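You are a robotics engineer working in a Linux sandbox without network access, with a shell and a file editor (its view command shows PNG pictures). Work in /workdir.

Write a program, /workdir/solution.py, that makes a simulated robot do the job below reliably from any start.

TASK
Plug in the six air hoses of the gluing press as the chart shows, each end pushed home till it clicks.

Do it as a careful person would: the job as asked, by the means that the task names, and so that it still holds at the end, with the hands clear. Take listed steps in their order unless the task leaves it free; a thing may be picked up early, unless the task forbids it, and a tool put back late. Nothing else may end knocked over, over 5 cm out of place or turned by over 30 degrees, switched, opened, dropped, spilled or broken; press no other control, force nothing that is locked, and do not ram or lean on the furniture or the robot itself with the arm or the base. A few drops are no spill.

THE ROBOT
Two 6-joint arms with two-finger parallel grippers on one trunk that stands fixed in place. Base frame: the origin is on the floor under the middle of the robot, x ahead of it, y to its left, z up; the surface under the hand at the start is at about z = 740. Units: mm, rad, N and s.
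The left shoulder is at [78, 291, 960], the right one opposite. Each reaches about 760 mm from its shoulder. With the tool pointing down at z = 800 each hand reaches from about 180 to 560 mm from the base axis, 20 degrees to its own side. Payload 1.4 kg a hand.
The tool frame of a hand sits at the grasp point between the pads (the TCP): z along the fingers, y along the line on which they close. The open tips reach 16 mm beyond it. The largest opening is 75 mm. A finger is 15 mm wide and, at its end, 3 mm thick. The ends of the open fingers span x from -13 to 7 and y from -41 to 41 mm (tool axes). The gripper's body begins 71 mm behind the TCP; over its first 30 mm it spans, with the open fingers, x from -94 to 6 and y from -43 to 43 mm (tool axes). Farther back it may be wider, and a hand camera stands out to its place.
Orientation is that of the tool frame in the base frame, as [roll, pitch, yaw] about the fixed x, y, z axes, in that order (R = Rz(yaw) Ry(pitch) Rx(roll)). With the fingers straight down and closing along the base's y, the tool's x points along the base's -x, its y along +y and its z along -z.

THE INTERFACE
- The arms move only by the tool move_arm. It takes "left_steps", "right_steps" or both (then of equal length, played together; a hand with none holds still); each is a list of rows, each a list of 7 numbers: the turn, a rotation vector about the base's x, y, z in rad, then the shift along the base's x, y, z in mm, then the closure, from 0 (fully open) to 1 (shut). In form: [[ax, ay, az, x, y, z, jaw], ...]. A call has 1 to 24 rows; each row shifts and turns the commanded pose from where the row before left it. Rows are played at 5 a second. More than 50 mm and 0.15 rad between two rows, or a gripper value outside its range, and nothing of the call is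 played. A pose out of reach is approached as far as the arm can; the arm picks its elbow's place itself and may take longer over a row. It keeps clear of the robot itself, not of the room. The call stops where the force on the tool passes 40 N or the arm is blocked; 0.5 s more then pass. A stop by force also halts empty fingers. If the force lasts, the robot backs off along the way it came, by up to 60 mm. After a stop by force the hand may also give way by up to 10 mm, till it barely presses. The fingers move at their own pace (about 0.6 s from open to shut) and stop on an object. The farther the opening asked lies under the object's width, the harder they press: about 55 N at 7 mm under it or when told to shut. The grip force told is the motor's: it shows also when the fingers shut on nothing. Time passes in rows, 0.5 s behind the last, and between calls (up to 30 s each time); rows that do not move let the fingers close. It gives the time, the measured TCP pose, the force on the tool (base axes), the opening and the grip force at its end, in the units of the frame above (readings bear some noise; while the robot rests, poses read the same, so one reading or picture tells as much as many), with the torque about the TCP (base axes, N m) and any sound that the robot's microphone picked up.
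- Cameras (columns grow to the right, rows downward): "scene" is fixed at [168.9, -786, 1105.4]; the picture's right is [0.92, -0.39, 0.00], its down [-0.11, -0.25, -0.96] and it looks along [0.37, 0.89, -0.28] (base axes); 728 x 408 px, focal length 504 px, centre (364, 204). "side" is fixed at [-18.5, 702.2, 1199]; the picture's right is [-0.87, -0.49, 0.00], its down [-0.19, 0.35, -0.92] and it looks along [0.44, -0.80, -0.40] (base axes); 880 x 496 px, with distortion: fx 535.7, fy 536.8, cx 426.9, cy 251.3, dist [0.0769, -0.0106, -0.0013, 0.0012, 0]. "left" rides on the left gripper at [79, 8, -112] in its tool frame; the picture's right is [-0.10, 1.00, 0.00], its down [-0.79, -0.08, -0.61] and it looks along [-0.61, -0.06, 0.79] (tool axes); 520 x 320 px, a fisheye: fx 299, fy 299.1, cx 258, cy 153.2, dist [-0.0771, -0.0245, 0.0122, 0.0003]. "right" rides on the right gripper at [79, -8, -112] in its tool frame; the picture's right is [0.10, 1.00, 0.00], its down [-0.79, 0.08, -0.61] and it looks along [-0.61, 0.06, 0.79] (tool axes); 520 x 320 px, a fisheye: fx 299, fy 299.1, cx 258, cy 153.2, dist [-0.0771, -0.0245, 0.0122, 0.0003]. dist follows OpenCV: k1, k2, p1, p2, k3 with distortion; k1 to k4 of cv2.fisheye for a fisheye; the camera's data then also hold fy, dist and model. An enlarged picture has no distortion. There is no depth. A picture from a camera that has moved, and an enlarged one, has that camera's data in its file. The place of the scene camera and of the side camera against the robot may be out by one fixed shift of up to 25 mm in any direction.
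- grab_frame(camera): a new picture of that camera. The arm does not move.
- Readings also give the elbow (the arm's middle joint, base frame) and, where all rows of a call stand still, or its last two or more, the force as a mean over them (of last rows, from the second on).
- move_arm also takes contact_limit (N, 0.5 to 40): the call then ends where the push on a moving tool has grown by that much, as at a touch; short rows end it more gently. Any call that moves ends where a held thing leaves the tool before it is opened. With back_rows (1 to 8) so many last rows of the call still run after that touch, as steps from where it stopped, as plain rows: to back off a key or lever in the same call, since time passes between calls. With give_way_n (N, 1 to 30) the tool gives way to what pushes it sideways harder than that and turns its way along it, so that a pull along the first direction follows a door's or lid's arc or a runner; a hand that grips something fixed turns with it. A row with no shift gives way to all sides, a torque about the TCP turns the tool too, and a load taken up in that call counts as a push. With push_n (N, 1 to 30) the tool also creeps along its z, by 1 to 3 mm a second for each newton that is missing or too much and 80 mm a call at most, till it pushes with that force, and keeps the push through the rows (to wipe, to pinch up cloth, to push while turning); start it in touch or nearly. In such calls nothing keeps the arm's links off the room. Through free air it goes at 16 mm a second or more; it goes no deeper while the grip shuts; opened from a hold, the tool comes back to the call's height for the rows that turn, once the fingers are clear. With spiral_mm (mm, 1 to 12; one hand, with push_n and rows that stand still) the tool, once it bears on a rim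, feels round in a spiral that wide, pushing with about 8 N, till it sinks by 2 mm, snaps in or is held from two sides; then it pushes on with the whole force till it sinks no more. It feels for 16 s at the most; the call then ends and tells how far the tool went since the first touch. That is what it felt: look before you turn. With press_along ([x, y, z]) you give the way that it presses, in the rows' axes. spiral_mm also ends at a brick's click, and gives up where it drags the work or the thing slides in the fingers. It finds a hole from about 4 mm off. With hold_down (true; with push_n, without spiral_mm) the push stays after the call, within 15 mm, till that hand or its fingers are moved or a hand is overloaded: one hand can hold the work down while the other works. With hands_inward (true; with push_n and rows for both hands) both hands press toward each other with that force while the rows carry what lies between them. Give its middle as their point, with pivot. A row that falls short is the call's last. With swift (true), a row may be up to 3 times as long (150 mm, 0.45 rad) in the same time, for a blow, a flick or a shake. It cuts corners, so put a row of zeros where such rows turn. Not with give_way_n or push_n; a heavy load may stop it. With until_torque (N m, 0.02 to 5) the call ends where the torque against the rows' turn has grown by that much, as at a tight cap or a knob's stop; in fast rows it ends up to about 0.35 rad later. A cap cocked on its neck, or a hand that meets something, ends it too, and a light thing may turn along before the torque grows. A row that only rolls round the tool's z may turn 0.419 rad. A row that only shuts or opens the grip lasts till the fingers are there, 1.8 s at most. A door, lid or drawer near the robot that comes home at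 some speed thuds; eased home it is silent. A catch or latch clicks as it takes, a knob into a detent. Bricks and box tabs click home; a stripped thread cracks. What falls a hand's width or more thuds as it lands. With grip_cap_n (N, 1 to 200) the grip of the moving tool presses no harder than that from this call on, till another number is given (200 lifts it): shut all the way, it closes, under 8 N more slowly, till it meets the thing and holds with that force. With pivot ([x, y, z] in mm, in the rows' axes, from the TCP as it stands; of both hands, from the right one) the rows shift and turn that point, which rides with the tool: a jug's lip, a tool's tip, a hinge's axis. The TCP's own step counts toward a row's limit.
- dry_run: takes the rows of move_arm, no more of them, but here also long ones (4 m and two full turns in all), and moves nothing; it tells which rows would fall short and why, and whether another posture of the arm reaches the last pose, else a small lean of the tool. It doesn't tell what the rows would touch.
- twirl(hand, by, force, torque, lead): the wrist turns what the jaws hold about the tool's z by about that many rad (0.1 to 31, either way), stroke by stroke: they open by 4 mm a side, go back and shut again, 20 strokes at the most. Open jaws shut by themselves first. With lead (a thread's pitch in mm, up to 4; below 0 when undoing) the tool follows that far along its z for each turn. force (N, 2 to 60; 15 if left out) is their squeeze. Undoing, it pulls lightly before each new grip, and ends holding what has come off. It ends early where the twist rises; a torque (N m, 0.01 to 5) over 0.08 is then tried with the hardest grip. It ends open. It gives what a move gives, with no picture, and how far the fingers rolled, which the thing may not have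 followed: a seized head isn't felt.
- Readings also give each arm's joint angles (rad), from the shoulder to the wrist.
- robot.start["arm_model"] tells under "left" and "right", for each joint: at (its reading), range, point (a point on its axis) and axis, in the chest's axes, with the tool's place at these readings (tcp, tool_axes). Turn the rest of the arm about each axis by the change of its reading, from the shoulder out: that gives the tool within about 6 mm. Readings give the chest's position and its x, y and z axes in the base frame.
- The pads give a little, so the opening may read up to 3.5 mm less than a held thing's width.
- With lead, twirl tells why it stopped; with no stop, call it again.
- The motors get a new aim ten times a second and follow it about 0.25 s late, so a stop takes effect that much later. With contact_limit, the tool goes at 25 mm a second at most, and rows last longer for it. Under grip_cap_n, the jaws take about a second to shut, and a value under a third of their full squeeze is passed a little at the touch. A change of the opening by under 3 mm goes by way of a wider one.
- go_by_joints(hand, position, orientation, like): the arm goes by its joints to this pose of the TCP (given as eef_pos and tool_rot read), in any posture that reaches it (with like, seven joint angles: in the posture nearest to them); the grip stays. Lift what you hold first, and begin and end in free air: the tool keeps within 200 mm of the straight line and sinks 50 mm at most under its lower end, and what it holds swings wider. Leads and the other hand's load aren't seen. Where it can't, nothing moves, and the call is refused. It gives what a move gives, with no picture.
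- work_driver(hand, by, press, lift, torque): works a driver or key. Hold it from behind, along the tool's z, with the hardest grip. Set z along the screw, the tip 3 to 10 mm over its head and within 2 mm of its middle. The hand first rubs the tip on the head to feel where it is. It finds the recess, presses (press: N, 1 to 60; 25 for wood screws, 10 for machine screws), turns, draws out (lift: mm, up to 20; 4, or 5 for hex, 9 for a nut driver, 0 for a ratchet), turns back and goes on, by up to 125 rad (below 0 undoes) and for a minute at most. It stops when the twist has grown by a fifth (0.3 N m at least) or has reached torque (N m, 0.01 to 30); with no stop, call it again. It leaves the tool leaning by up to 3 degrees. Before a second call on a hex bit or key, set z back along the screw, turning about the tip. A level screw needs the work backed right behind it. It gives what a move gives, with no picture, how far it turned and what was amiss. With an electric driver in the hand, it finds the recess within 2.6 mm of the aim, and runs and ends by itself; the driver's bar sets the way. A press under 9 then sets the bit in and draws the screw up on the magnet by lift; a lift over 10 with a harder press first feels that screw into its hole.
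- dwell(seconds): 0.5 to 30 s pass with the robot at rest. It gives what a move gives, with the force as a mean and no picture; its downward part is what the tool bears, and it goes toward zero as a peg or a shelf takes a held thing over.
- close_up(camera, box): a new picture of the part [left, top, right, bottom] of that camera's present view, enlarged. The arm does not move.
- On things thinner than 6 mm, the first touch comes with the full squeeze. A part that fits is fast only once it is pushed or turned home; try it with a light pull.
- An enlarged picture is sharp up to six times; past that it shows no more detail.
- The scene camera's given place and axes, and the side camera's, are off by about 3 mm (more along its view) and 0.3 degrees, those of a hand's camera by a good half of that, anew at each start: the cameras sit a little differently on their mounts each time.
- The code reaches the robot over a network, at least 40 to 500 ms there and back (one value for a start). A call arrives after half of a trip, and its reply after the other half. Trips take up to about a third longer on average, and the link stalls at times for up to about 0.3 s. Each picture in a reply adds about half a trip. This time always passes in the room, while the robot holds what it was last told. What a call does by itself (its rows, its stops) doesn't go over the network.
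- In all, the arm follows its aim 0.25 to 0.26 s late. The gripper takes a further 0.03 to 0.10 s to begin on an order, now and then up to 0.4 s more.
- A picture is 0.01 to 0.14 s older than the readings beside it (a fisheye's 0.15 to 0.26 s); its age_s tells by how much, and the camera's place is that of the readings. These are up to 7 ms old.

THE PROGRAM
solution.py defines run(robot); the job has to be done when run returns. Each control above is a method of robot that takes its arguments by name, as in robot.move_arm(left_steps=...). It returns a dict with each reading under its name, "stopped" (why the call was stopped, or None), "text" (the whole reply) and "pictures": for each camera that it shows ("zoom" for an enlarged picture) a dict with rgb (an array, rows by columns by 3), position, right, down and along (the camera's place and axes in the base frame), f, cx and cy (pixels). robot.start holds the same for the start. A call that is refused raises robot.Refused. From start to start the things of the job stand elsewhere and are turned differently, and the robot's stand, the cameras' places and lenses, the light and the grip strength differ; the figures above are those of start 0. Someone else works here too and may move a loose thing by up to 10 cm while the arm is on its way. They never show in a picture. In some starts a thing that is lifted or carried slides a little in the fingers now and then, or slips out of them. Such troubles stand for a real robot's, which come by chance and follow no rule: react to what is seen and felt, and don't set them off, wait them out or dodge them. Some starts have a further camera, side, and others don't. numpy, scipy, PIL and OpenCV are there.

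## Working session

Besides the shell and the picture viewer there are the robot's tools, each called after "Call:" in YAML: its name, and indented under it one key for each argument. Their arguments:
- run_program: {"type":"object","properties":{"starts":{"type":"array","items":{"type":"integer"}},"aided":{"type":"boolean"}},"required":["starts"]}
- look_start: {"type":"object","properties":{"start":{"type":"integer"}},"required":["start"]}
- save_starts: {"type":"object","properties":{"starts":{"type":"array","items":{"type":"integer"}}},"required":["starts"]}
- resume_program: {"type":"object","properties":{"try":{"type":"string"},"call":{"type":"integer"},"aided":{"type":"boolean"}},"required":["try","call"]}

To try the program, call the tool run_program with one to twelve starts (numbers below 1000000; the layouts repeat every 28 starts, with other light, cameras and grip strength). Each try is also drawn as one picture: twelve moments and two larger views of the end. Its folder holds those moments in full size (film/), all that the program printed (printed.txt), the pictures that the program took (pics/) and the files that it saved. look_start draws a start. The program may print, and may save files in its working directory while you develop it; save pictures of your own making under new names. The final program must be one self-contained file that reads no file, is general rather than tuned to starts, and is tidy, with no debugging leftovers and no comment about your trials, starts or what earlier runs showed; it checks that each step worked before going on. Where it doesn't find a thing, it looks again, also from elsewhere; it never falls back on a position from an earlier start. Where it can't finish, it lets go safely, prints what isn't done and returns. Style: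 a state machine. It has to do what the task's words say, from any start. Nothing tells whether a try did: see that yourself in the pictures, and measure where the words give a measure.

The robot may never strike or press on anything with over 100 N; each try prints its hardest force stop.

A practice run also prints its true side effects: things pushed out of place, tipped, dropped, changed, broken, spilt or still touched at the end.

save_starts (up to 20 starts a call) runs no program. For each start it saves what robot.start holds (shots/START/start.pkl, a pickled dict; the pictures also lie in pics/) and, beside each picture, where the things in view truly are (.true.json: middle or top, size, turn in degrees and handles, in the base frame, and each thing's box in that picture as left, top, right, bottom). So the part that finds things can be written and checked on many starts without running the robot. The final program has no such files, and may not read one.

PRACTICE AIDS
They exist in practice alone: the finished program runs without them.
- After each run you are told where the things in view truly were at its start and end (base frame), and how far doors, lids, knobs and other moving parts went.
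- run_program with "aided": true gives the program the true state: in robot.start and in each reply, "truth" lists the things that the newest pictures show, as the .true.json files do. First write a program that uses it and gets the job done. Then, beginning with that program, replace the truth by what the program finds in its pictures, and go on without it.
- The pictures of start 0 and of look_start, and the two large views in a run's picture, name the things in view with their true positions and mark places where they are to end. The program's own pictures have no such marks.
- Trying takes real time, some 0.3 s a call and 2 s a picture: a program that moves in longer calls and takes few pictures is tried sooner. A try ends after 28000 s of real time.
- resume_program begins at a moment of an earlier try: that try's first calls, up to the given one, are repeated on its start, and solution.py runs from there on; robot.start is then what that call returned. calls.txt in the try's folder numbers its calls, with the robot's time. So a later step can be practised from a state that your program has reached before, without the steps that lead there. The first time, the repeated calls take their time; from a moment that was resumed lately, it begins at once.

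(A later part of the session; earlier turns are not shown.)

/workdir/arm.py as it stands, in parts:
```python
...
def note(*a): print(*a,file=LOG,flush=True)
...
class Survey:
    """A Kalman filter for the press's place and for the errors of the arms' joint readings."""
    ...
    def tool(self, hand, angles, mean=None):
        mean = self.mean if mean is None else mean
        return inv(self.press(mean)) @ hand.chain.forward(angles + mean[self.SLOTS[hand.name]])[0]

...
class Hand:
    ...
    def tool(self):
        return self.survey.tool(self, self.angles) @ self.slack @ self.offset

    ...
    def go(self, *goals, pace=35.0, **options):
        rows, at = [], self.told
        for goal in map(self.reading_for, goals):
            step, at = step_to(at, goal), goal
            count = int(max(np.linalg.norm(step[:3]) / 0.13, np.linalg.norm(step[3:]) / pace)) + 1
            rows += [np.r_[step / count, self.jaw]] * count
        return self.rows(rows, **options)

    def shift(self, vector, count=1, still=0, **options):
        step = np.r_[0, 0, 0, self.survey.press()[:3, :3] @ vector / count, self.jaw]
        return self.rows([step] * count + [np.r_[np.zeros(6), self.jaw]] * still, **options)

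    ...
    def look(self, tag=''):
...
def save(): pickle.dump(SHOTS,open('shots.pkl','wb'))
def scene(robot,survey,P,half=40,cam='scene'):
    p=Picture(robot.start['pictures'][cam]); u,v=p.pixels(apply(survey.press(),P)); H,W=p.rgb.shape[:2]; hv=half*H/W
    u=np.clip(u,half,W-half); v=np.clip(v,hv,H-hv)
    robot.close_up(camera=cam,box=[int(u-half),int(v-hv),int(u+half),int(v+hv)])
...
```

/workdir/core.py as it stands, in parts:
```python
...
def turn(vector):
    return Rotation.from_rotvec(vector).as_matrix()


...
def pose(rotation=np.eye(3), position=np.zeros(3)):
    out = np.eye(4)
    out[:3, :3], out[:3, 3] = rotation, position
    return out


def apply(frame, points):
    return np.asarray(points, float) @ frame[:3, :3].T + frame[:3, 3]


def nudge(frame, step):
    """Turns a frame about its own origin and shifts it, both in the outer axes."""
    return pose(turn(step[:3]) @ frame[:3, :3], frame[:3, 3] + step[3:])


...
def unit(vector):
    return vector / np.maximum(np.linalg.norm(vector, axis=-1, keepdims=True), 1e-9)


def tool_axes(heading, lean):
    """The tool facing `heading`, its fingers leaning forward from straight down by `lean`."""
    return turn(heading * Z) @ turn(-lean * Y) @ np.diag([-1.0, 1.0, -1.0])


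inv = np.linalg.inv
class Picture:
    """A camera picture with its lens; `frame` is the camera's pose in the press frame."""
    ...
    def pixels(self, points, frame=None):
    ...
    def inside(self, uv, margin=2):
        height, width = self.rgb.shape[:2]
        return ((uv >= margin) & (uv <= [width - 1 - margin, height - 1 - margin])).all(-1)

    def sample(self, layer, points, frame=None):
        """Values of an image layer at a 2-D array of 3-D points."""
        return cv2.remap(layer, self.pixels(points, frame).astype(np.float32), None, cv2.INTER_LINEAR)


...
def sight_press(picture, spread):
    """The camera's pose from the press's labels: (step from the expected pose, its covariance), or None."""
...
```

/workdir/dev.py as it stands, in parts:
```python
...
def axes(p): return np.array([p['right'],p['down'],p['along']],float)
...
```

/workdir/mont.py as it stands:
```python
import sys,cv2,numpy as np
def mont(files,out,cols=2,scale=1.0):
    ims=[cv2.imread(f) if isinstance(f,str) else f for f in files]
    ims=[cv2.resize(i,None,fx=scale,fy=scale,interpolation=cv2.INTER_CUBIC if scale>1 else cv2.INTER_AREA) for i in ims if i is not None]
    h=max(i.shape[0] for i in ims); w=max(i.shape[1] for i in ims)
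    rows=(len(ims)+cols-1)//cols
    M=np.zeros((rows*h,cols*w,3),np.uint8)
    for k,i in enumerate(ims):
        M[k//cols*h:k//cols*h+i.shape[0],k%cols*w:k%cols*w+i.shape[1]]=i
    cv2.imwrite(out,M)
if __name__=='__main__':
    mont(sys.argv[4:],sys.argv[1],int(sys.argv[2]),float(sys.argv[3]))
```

View /workdir/tmp/a.png

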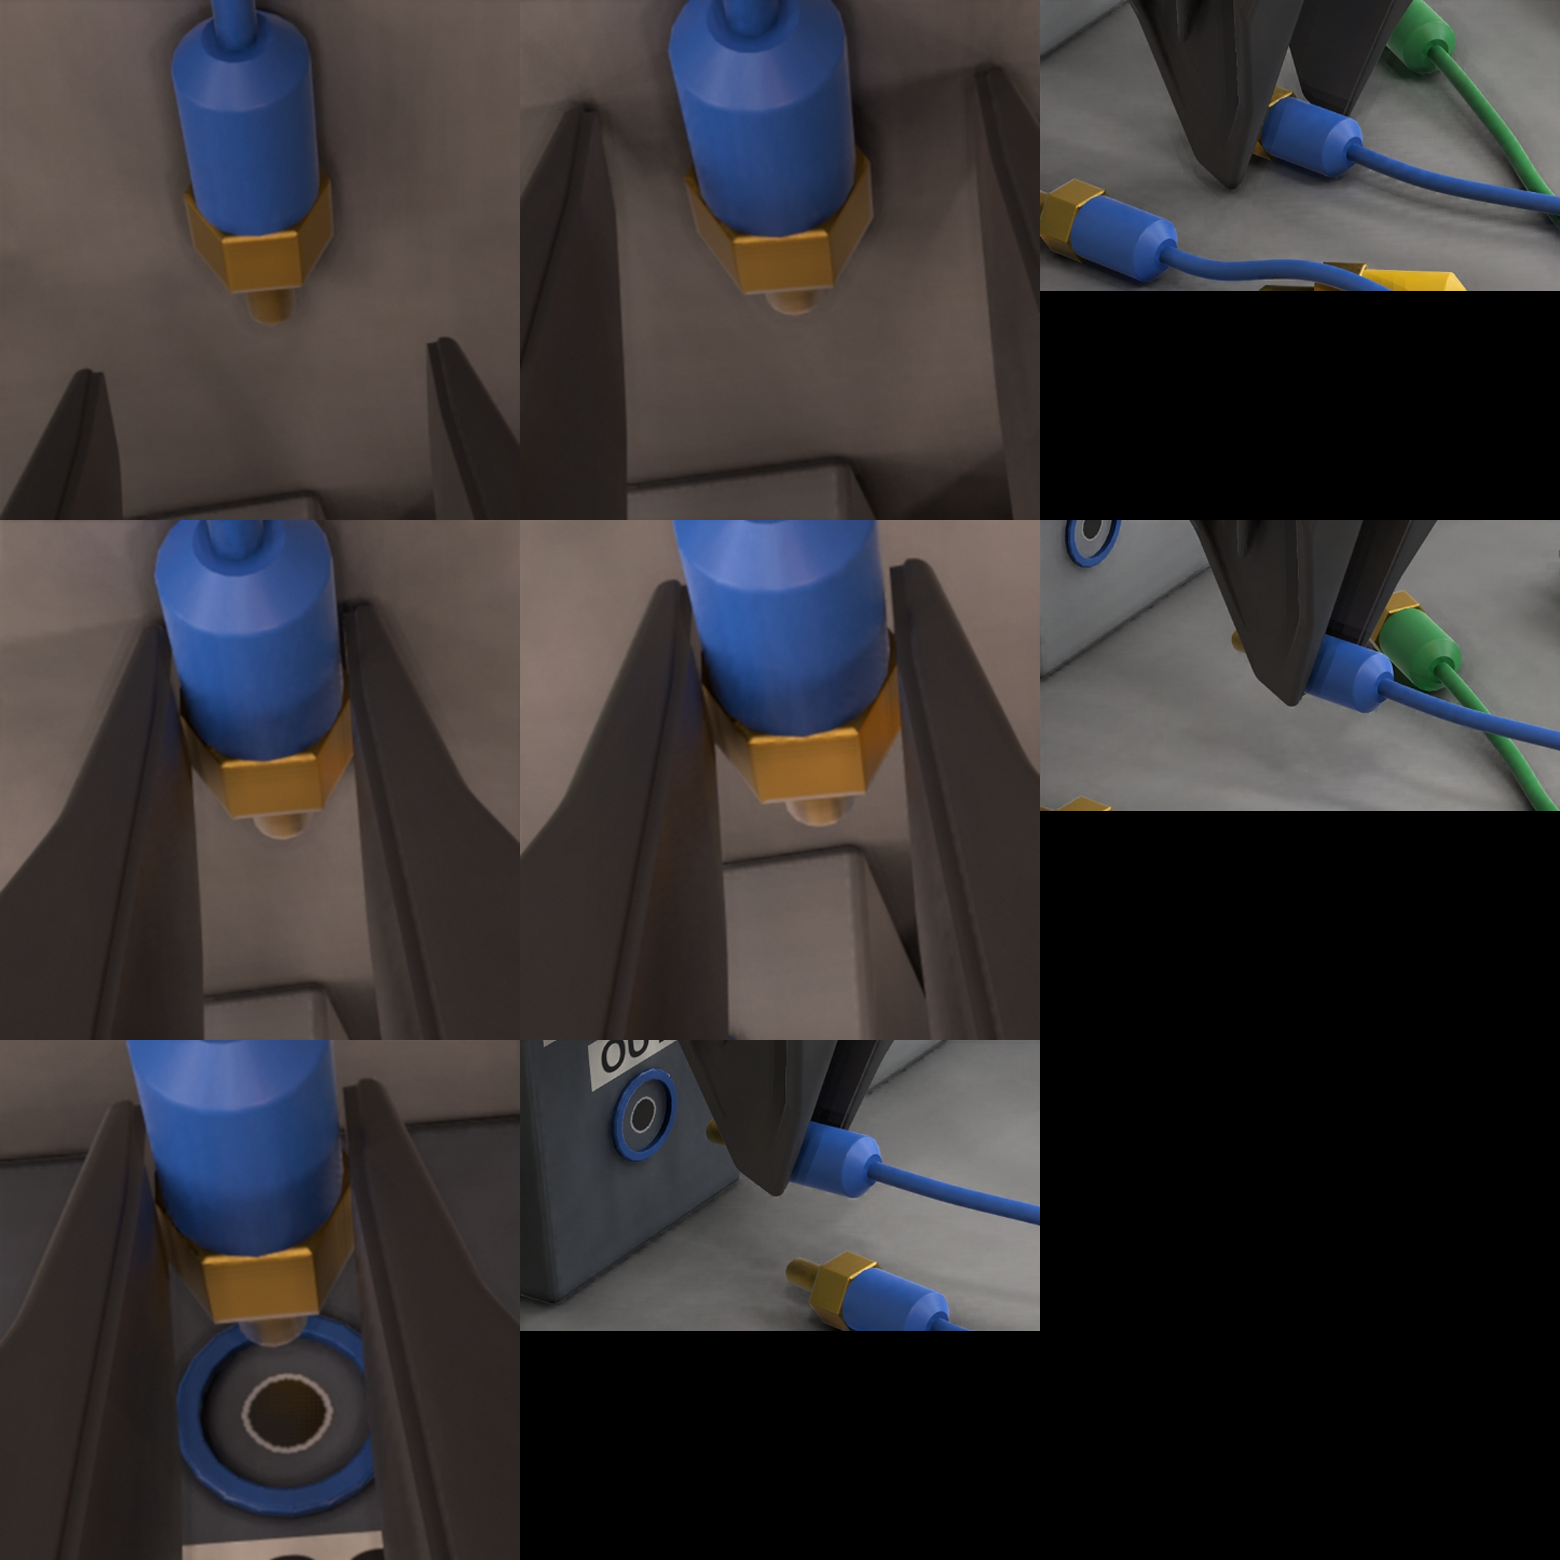

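```bash
cd /workdir; cat > solution.py <<'E'
import sys; sys.path.insert(0,'/workdir')
from arm import *
def run(robot):
    sv=Survey(); L=Hand(robot,'left',sv); R=Hand(robot,'right',sv)
    R.go(pose(tool_axes(0,.3),[-250,-400,230]))
    for H,sg,ys in ((L,1,(295,255,172,57)),(R,-1,(-172,))):
        lean=np.radians(25)
        for P,le in (([-150,100*sg,130],.3),([-60,60*sg,70],lean),([-100,220*sg,70],lean)):
            H.go(pose(tool_axes(0,le),P)); H.look()
        H.jaw=1-13/75
        for y in ys:
            for le in (30,37,44):
                A=tool_axes(0,np.radians(le))
                H.go(pose(A,[-45,y,39])); H.look(); H.go(pose(A,[-40,y,39]))
                H.shift(32*X,16,contact_limit=6)
                f=H.force; H.look('touch')
                note('RESULT',y,le,H.tool[:3,3],f)
                if y in(255,172,57) and le==37: scene(robot,sv,[0,y,70],110)
                H.shift(-30*X)
        H.go(pose(tool_axes(0,.3),[-250,400*sg,230]))
    save()
E
```

```text
(no output)
```

Call:
run_program:
  starts: [8]

```text
start 8: the program ran to its end; ended at 126 s after 108 calls; force stops 0; side effects: none; picture: runs/007_start8/film.png
truly, at the start (base frame, mm): yellow air hose middle [309.0, 247.0, 743.0]; yellow hose plug middle [423.0, 312.0, 747.0], turned -72.0 degrees; yellow hose plug middle [439.0, 260.0, 747.0], turned -72.0 degrees; blue air hose middle [288.0, 126.0, 743.0]; blue hose plug middle [410.0, 172.0, 747.0], turned -81.0 degrees; blue hose plug middle [418.0, 118.0, 747.0], turned -81.0 degrees; green air hose middle [310.0, -18.0, 743.0]; green hose plug middle [416.0, 58.0, 747.0], turned -66.0 degrees; green hose plug middle [438.0, 8.0, 747.0], turned -66.0 degrees; black air hose middle [302.0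, -121.0, 744.0]; black hose plug middle [427.0, -65.0, 747.0], turned -75.0 degrees; black hose plug middle [424.0, -119.0, 747.0], turned -72.0 degrees; red air hose middle [327.0, -194.0, 744.0]; red hose plug middle [450.0, -188.0, 747.0], turned -99.0 degrees; red hose plug middle [454.0, -236.0, 747.0], turned -100.0 degrees; white air hose middle [299.0, -287.0, 743.0]
truly, at the end (base frame, mm): yellow air hose middle [309.0, 247.0, 743.0]; yellow hose plug middle [423.0, 312.0, 747.0], turned -72.0 degrees; yellow hose plug middle [439.0, 260.0, 747.0], turned -72.0 degrees; blue air hose middle [288.0, 126.0, 743.0]; blue hose plug middle [410.0, 172.0, 747.0], turned -81.0 degrees; blue hose plug middle [418.0, 118.0, 747.0], turned -81.0 degrees; green air hose middle [310.0, -18.0, 743.0]; green hose plug middle [416.0, 58.0, 747.0], turned -66.0 degrees; green hose plug middle [438.0, 8.0, 747.0], turned -66.0 degrees; black air hose middle [302.0, -121.0, 744.0]; black hose plug middle [427.0, -65.0, 747.0], turned -75.0 degrees; black hose plug middle [424.0, -119.0, 747.0], turned -72.0 degrees; red air hose middle [327.0, -194.0, 744.0]; red hose plug middle [450.0, -188.0, 747.0], turned -99.0 degrees; red hose plug middle [454.0, -236.0, 747.0], turned -100.0 degrees; white air hose middle [299.0, -287.0, 743.0]
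```

```bash
cd /workdir; r=$(ls -d runs/* | tail -1); grep RESULT $r/log.txt; python3 mont.py tmp/a.png 2 1 $r/pics/*zoom.png
```

```text
RESULT 295 30 [-30.98 293.6   41.27] [-0.6  0.6  3.4]
RESULT 295 37 [-19.81 294.5   37.13] [-2.4  1.1  3.3]
RESULT 295 44 [-15.91 293.54  41.83] [ 0.5 -0.1  0.6]
RESULT 255 30 [-33.91 255.03  38.81] [-1.  -0.4  2.7]
RESULT 255 37 [-18.77 253.78  39.77] [-0.2 -0.8  0.2]
RESULT 255 44 [-16.53 253.13  41.54] [1.  0.1 0.2]
RESULT 172 30 [-25.62 171.93  40.5 ] [-1.1 -0.6  4.4]
RESULT 172 37 [-18.57 170.03  39.34] [ 2.  -0.1 -0.4]
RESULT 172 44 [-16.53 168.51  41.54] [ 0.3 -0.2  0.8]
RESULT 57 30 [-24.07  57.7   33.88] [ 1.8 -1.5 -0.5]
RESULT 57 37 [-18.16  54.59  38.51] [ 2.8 -2.6 -1.7]
RESULT 57 44 [-16.58  53.12  41.49] [ 0.5 -1.   0.8]
RESULT -172 30 [ -21.25 -169.9    38.04] [0.9 0.6 0.1]
RESULT -172 37 [ -15.91 -169.85   38.92] [-1.4 -1.  -0.7]
RESULT -172 44 [ -14.85 -167.93   41.62] [-0.1  0.3  0.5]
```

View /workdir/tmp/a.png

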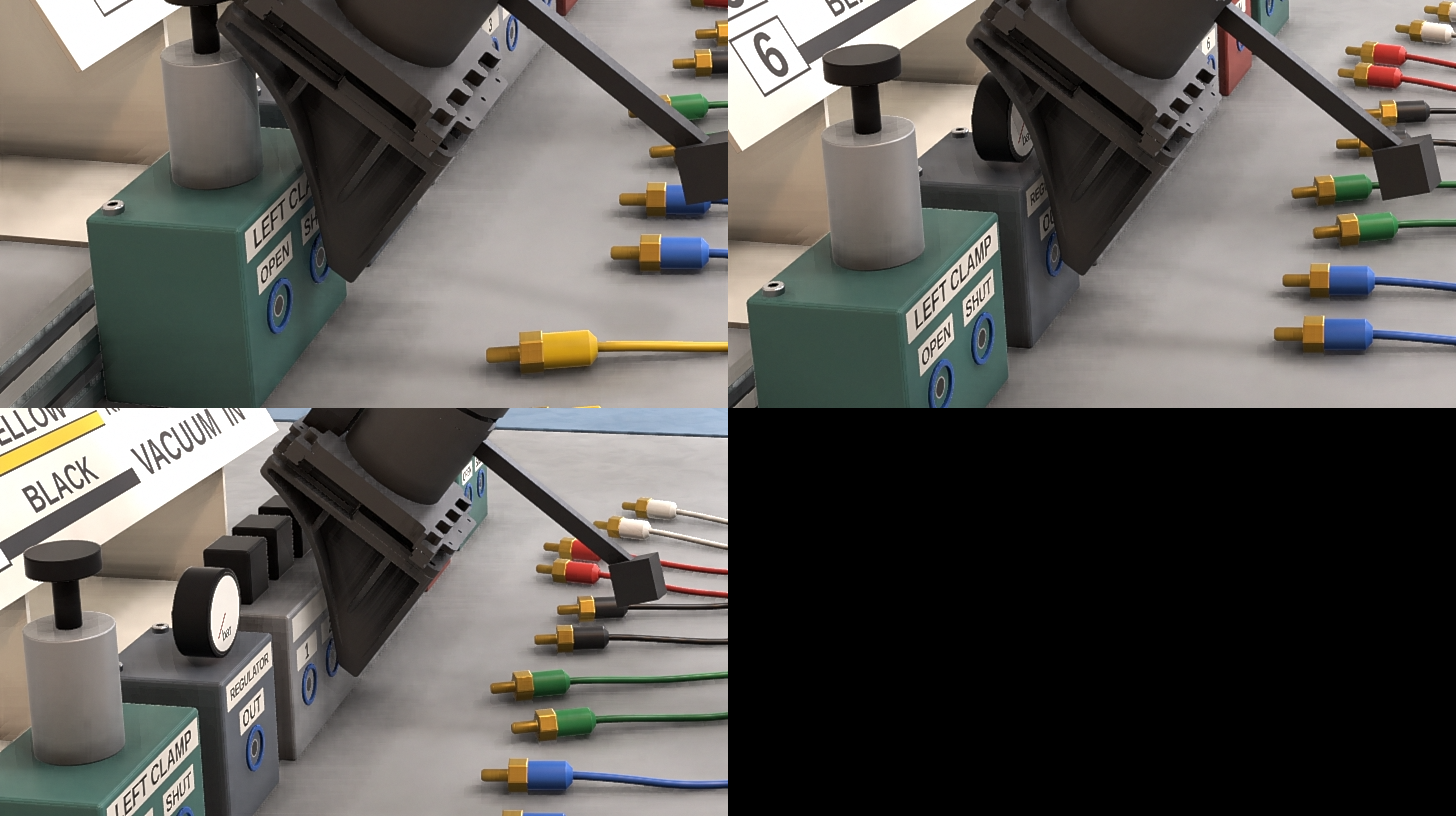

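```bash
cd /workdir
cat > plug.py <<'E'
from core import *

# A plug in its own frame: x along it, 0 at the nut's front. Sections from the hose to the stem's tip.
STEM, NUT, SLEEVE, CONE = 12.0, -8.0, -25.0, -29.0
RADIUS, STEM_RADIUS, NECK_RADIUS, HOSE_RADIUS = 7.0, 3.0, 3.3, 2.3
COLOURS = ("blue", "red", "green", "yellow", "white", "black")


def ramp(value, low, high):
    return np.clip((value - low) / (high - low), 0, 1)


def bench_colour(picture):
    """The bench's colour in a picture: the white balance and the exposure."""
    grid = np.stack(np.broadcast_arrays(np.arange(-260.0, -15, 6), np.arange(-420.0, 421, 6)[:, None], 0.0), -1)
    seen = picture.sample(picture.rgb, grid)[picture.inside(picture.pixels(grid), 6)]
    seen = seen[seen.mean(1) > 0.7 * np.percentile(seen.mean(1), 75)]
    return np.median(seen, axis=0)


def colour_layers(rgb, bench):
    """For each hose colour and for brass, how well each pixel fits it (0 to 1)."""
    red, green, blue = np.moveaxis(np.log(rgb / bench + 0.08), -1, 0)
    low, high = np.minimum(np.minimum(red, green), blue), np.maximum(np.maximum(red, green), blue)
    grey = ramp(high - low, 0.45, 0.25)
    golden = ramp(np.minimum(green - blue, 1.6 * (green - blue) - (red - green)), 0.15, 0.5) * ramp(red - green, -0.15, 0.0)
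    layers = {"blue": ramp(np.minimum(blue - red - 0.2, 2 * (blue - green)), 0.15, 0.55),
              "red": ramp(red - green - 1.2 * np.abs(green - blue), 0.15, 0.5),
              "green": ramp(np.minimum(green - red, 1.5 * (green - blue)), 0.15, 0.5),
              "yellow": golden, "brass": golden,
              "white": ramp(low, 0.17, 0.42) * grey,
              "black": ramp(high, -0.3, -0.65) * grey}
    return {name: layer.astype(np.float32) for name, layer in layers.items()}


def in_plug(points):
    """Whether points of the plug's frame lie inside it or the start of its hose."""
    x, y, z = np.moveaxis(points, -1, 0)
    round_part = np.interp(x, [CONE - 8, CONE - .01, CONE, SLEEVE, 0, .01, STEM],
                           [HOSE_RADIUS, HOSE_RADIUS, NECK_RADIUS, RADIUS, RADIUS, STEM_RADIUS, STEM_RADIUS], 0, 0)
    flats = np.maximum(np.abs(z), 0.5 * np.abs(z) + 0.866 * np.abs(y))
    return np.where((x > NUT) & (x < 0), flats < RADIUS - 0.1, np.hypot(y, z) < round_part - 0.1)


def plug_outline(eye):
    """What shows of a plug from `eye` (in its frame): edge points, their directions, and surface and halo points."""
    def ring(x, radius, angles):
        return np.stack(np.broadcast_arrays(x, radius * np.cos(angles), radius * np.sin(angles)), -1).reshape(-1, 3)

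    def shows(points, start=0.25):
        steps = np.arange(start, 45, 0.5)[:, None, None]
        return ~in_plug(points + steps * unit(eye - points)).any(0)

    edges, ways = [], []
    around = np.linspace(0, 2 * np.pi, 36, endpoint=False)
    for x, radius, angles in ((SLEEVE, RADIUS, around), (NUT, RADIUS, around), (STEM, STEM_RADIUS, around[::3])):
        edges.append(ring(x, radius, angles))
        ways.append(ring(0, 1, angles + np.pi / 2))
    facing = np.arctan2(eye[2], eye[1])
    for radius, xs in ((RADIUS, np.arange(SLEEVE + 1, NUT, 1.5)), (STEM_RADIUS, np.arange(1, STEM, 1.5))):
        limb = np.arccos(min(radius / np.hypot(eye[1], eye[2]), 1))
        edges.append(ring(xs[:, None], radius, facing + np.array([limb, -limb])))
        ways.append(np.tile(X, (len(edges[-1]), 1)))
    corners = ring(0, RADIUS / 0.866, np.arange(7) * np.pi / 3)
    for a, b in zip(corners[:-1], corners[1:]):
        edges.append(a + np.linspace(0.1, 0.9, 6)[:, None] * (b - a))
        ways.append(np.tile(unit(b - a), (6, 1)))
        edges.append(a + np.linspace(NUT + 1, -1, 3)[:, None] * X)
        ways.append(np.tile(X, (3, 1)))
    edges, ways = np.concatenate(edges), np.concatenate(ways)
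    sleeve = np.r_[ring(np.arange(SLEEVE + 1, NUT, 2.0)[:, None], RADIUS, around[::2]),
                   ring(CONE + 1.5, 4.8, around[::2]), ring(CONE + 3, 6.2, around[::2])]
    flats = np.concatenate([corners[:-1] + t * np.diff(corners, axis=0) for t in (0.25, 0.5, 0.75)])
    brass = np.r_[(flats + np.arange(NUT + 1, 0, 1.5)[:, None, None] * X).reshape(-1, 3),
                  ring(np.arange(2, STEM, 2.0)[:, None], STEM_RADIUS, around[::4])]
    halo = np.r_[ring(np.arange(SLEEVE - 1, 2, 3.0)[:, None], RADIUS + 2.5, around[::2]),
                 ring(np.arange(4, STEM + 3, 2.0)[:, None], STEM_RADIUS + 2.5, around[::3]),
                 ring(np.arange(STEM + 3, STEM + 9, 1.5)[:, None], 0.5, around[::9]), ring(CONE - 3, 6.0, around[::2])]
    visible = shows(edges)
    return (edges[visible], ways[visible], sleeve[shows(sleeve)], brass[shows(brass)], halo[shows(halo, -45)])


def fit_plug(picture, layers, colour, frame, spread, rounds=(1.2, 0.8, 0.8, 0.5, 0.5, 0.35, 0.35)):
    """Fits the plug's model to a picture, near `frame`. `spread` is the expected error of turn and shift
    in the plug's axes. Returns the frame and how well the sleeve, the brass and the outline fit."""
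    random = np.random.default_rng(0)
    centre = picture.pixels(frame[:3, 3])
    scale = picture.focal[0] / np.linalg.norm(frame[:3, 3] - picture.frame[:3, 3])
    corner = np.maximum(centre - 55 * scale, 0).astype(int)
    window = np.s_[corner[1]:int(centre[1] + 55 * scale), corner[0]:int(centre[0] + 55 * scale)]
    shade = np.log(picture.rgb[window] + 20)
    paint = np.dstack([layers[colour][window], layers["brass"][window]])
    spread = np.asarray(spread, float)
    mean, root = np.zeros(6), np.eye(6)
    middle = pose(position=-14 * X)

    def frames_of(draws):
        steps = draws * spread
        frames = np.tile(np.eye(4), (len(steps), 1, 1))
        frames[:, :3, :3], frames[:, :3, 3] = turn(steps[:, :3]), steps[:, 3:]
        return frame @ middle @ frames @ inv(middle)

    for blur in rounds:
        best = frames_of(mean[None])[0]
        edges, ways, sleeve, brass, halo = plug_outline(apply(inv(best), picture.frame[:3, 3]))
        sigma = max(blur * scale, 0.6)
        soft, soft_paint = cv2.GaussianBlur(shade, None, sigma), cv2.GaussianBlur(paint, None, sigma)
        dx, dy = (cv2.Sobel(soft, -1, *order, scale=sigma / 8) for order in ((1, 0), (0, 1)))
        tensor = np.dstack([(dx * dx).sum(2), (dx * dy).sum(2), (dy * dy).sum(2)])
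        way = picture.pixels(apply(best, edges + ways)) - picture.pixels(apply(best, edges))
        length = np.linalg.norm(way, axis=1)
        a, b = unit(way).T
        draws = mean + np.r_[np.zeros((1, 6)), random.standard_normal((300, 6))] @ root.T
        frames = frames_of(draws)

        def read(layer, points):
            placed = points @ frames[:, :3, :3].transpose(0, 2, 1) + frames[:, None, :3, 3]
            return cv2.remap(layer, (picture.pixels(placed) - corner).astype(np.float32), None, cv2.INTER_LINEAR)

        across = np.sqrt(np.maximum((read(tensor, edges) * np.c_[b * b, -2 * a * b, a * a]).sum(2), 0))
        outline = (across / (across + 0.15)) @ length / length.sum()
        on_sleeve, on_brass = read(soft_paint, sleeve)[..., 0].mean(1), read(soft_paint, brass)[..., 1].mean(1)
        beside = read(soft_paint, halo).max(2).mean(1)
        score = 2 * outline + 0.5 * (on_sleeve + on_brass - beside) - 0.004 * (draws ** 2).sum(1)
        elite = draws[np.argsort(-score)[:24]]
        mean, root = elite[:12].mean(0), np.linalg.cholesky(1.5 * np.cov(elite.T) + 1e-4 * np.eye(6))
    top = score.argmax()
    return frames_of(mean[None])[0], np.array([on_sleeve[top], on_brass[top], outline[top], beside[top]])


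def lying(x, y, heading):
    return pose(turn(heading * Z), [x, y, RADIUS])


def find_plugs(picture, layers, colour):
    """The plugs of one colour that lie on the bench, best first, as (frame, fit)."""
    xs, ys = np.arange(-340.0, 1, 1.5), np.arange(-500.0, 501, 1.5)
    grid = np.stack(np.broadcast_arrays(xs, ys[:, None], 12.0), -1)
    paint, brass = (picture.sample(layers[name], grid) for name in (colour, "brass"))
    dy, dx = np.mgrid[-16:17, -16:17] * 1.5
    headings = np.linspace(-np.pi, np.pi, 24, endpoint=False)
    scores = []
    for heading in headings:
        along = dx * np.cos(heading) + dy * np.sin(heading) - 10
        aside = np.abs(dy * np.cos(heading) - dx * np.sin(heading))

        def mean(layer, mask):
            return cv2.filter2D(layer, -1, (mask / mask.sum()).astype(np.float32))

        scores.append(np.minimum(mean(paint, (along > SLEEVE + 1) & (along < NUT - 1) & (aside < 4.5)),
                                 mean(brass, (along > NUT + 1) & (along < -1) & (aside < 4.5)))
                      + 0.2 * mean(brass, (along > 0) & (along < 8) & (aside < 2))
                      - 0.3 * mean(np.maximum(paint, brass), (along > SLEEVE) & (along < 8) & (np.abs(aside - 12) < 2)))
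    best = np.max(scores, axis=0)
    rows, columns = np.nonzero((best == cv2.dilate(best, np.ones((11, 11)))) & (best > 0.4))
    found = []
    for k in np.argsort(-best[rows, columns])[:4]:
        row, column = rows[k], columns[k]
        heading = headings[np.argmax([score[row, column] for score in scores])]
        fits = []
        for flip in (0, np.pi) if colour == "yellow" else (0,):
            frame = lying(xs[column], ys[row], heading) @ pose(position=-4 * X) @ pose(turn(flip * Z)) @ pose(position=14 * X)
            fits.append(fit_plug(picture, layers, colour, frame, [0, 0, 0.25, 3.5, 2.5, 0]))
        found.append(max(fits, key=lambda fit: fit[1] @ [.5, .5, 2, -.5]))
    return found
E
cat > viz.py <<'E'
from plug import *
np.set_printoptions(precision=2,suppress=True,linewidth=200)
def tile(p,frame,size=200,half=30,text=''):
    c=p.pixels(apply(frame,[-10,0,0])); sc=p.focal[0]/np.linalg.norm(frame[:3,3]-p.frame[:3,3]); k=size/(2*half*sc)
    M=np.float32([[k,0,size/2-k*c[0]],[0,k,size/2-k*c[1]]])
    im=cv2.warpAffine(np.clip(p.rgb[:,:,::-1]*1.3,0,255).astype(np.uint8),M,(size,size),flags=cv2.INTER_CUBIC)
    e=plug_outline(apply(inv(frame),p.frame[:3,3]))[0]
    for u in (p.pixels(apply(frame,e))-c)*k+size/2: cv2.circle(im,(int(u[0]*16),int(u[1]*16)),10,(255,0,255),-1,cv2.LINE_AA,4)
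    for i,t in enumerate(text.split('\n')): cv2.putText(im,t,(2,11+12*i),0,0.38,(0,255,255))
    return im
def heading(f): return np.arctan2(f[1,0],f[0,0])
E
cat > t_plug.py <<'E'
from viz import *
from mont import mont
import pickle,time
ims=[]
for run in ('005_start0','005_start17','005_start23'):
    L=pickle.load(open(f'runs/{run}/log.pkl','rb'))['log']; L=[l for l in L if l['cam'] in('left','right')]
    for i in (1,11,17,22):
        l=L[i]
        p=Picture(l['pic']); p.frame=pose(position=[-529,0,-740])@p.told
        r=sight_press(p,np.diag([.04,.05,.04,15,20,2])**2); p.frame=nudge(p.frame,r[0])
        t=time.time(); lay=colour_layers(p.rgb,bench_colour(p)); out=[]
        for c in COLOURS:
            for f,q in find_plugs(p,lay,c):
                T=[t for t in l['truth'] if t['name']==c+' hose plug']; mid=apply(f,[-8.5,0,0])+[529,0,740]
                e=min([np.r_[(np.array(t['centre'])-mid)[:2],t['yaw']+90-np.degrees(heading(f))] for t in T],key=lambda e:np.hypot(*e[:2])) if T else np.zeros(3)
                ims.append(tile(p,f,140,30,f'{run[9:]} {i} {c}\n{e.round()}\n\n\n\n\n\n\n\n\n{(q*100).round().astype(int)}'))
        print(run,i,round(time.time()-t,1),len(ims))
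mont(ims,'tmp/a.png',12,1)
E
python3 t_plug.py
```

```text
005_start0 1 7.2 20
005_start0 11 7.4 36
005_start0 17 6.9 52
005_start0 22 6.4 64
005_start17 1 6.9 82
005_start17 11 7.1 99
005_start17 17 6.5 116
005_start17 22 5.9 128
005_start23 1 6.3 145
005_start23 11 6.2 161
005_start23 17 6.7 182
005_start23 22 5.0 192
```

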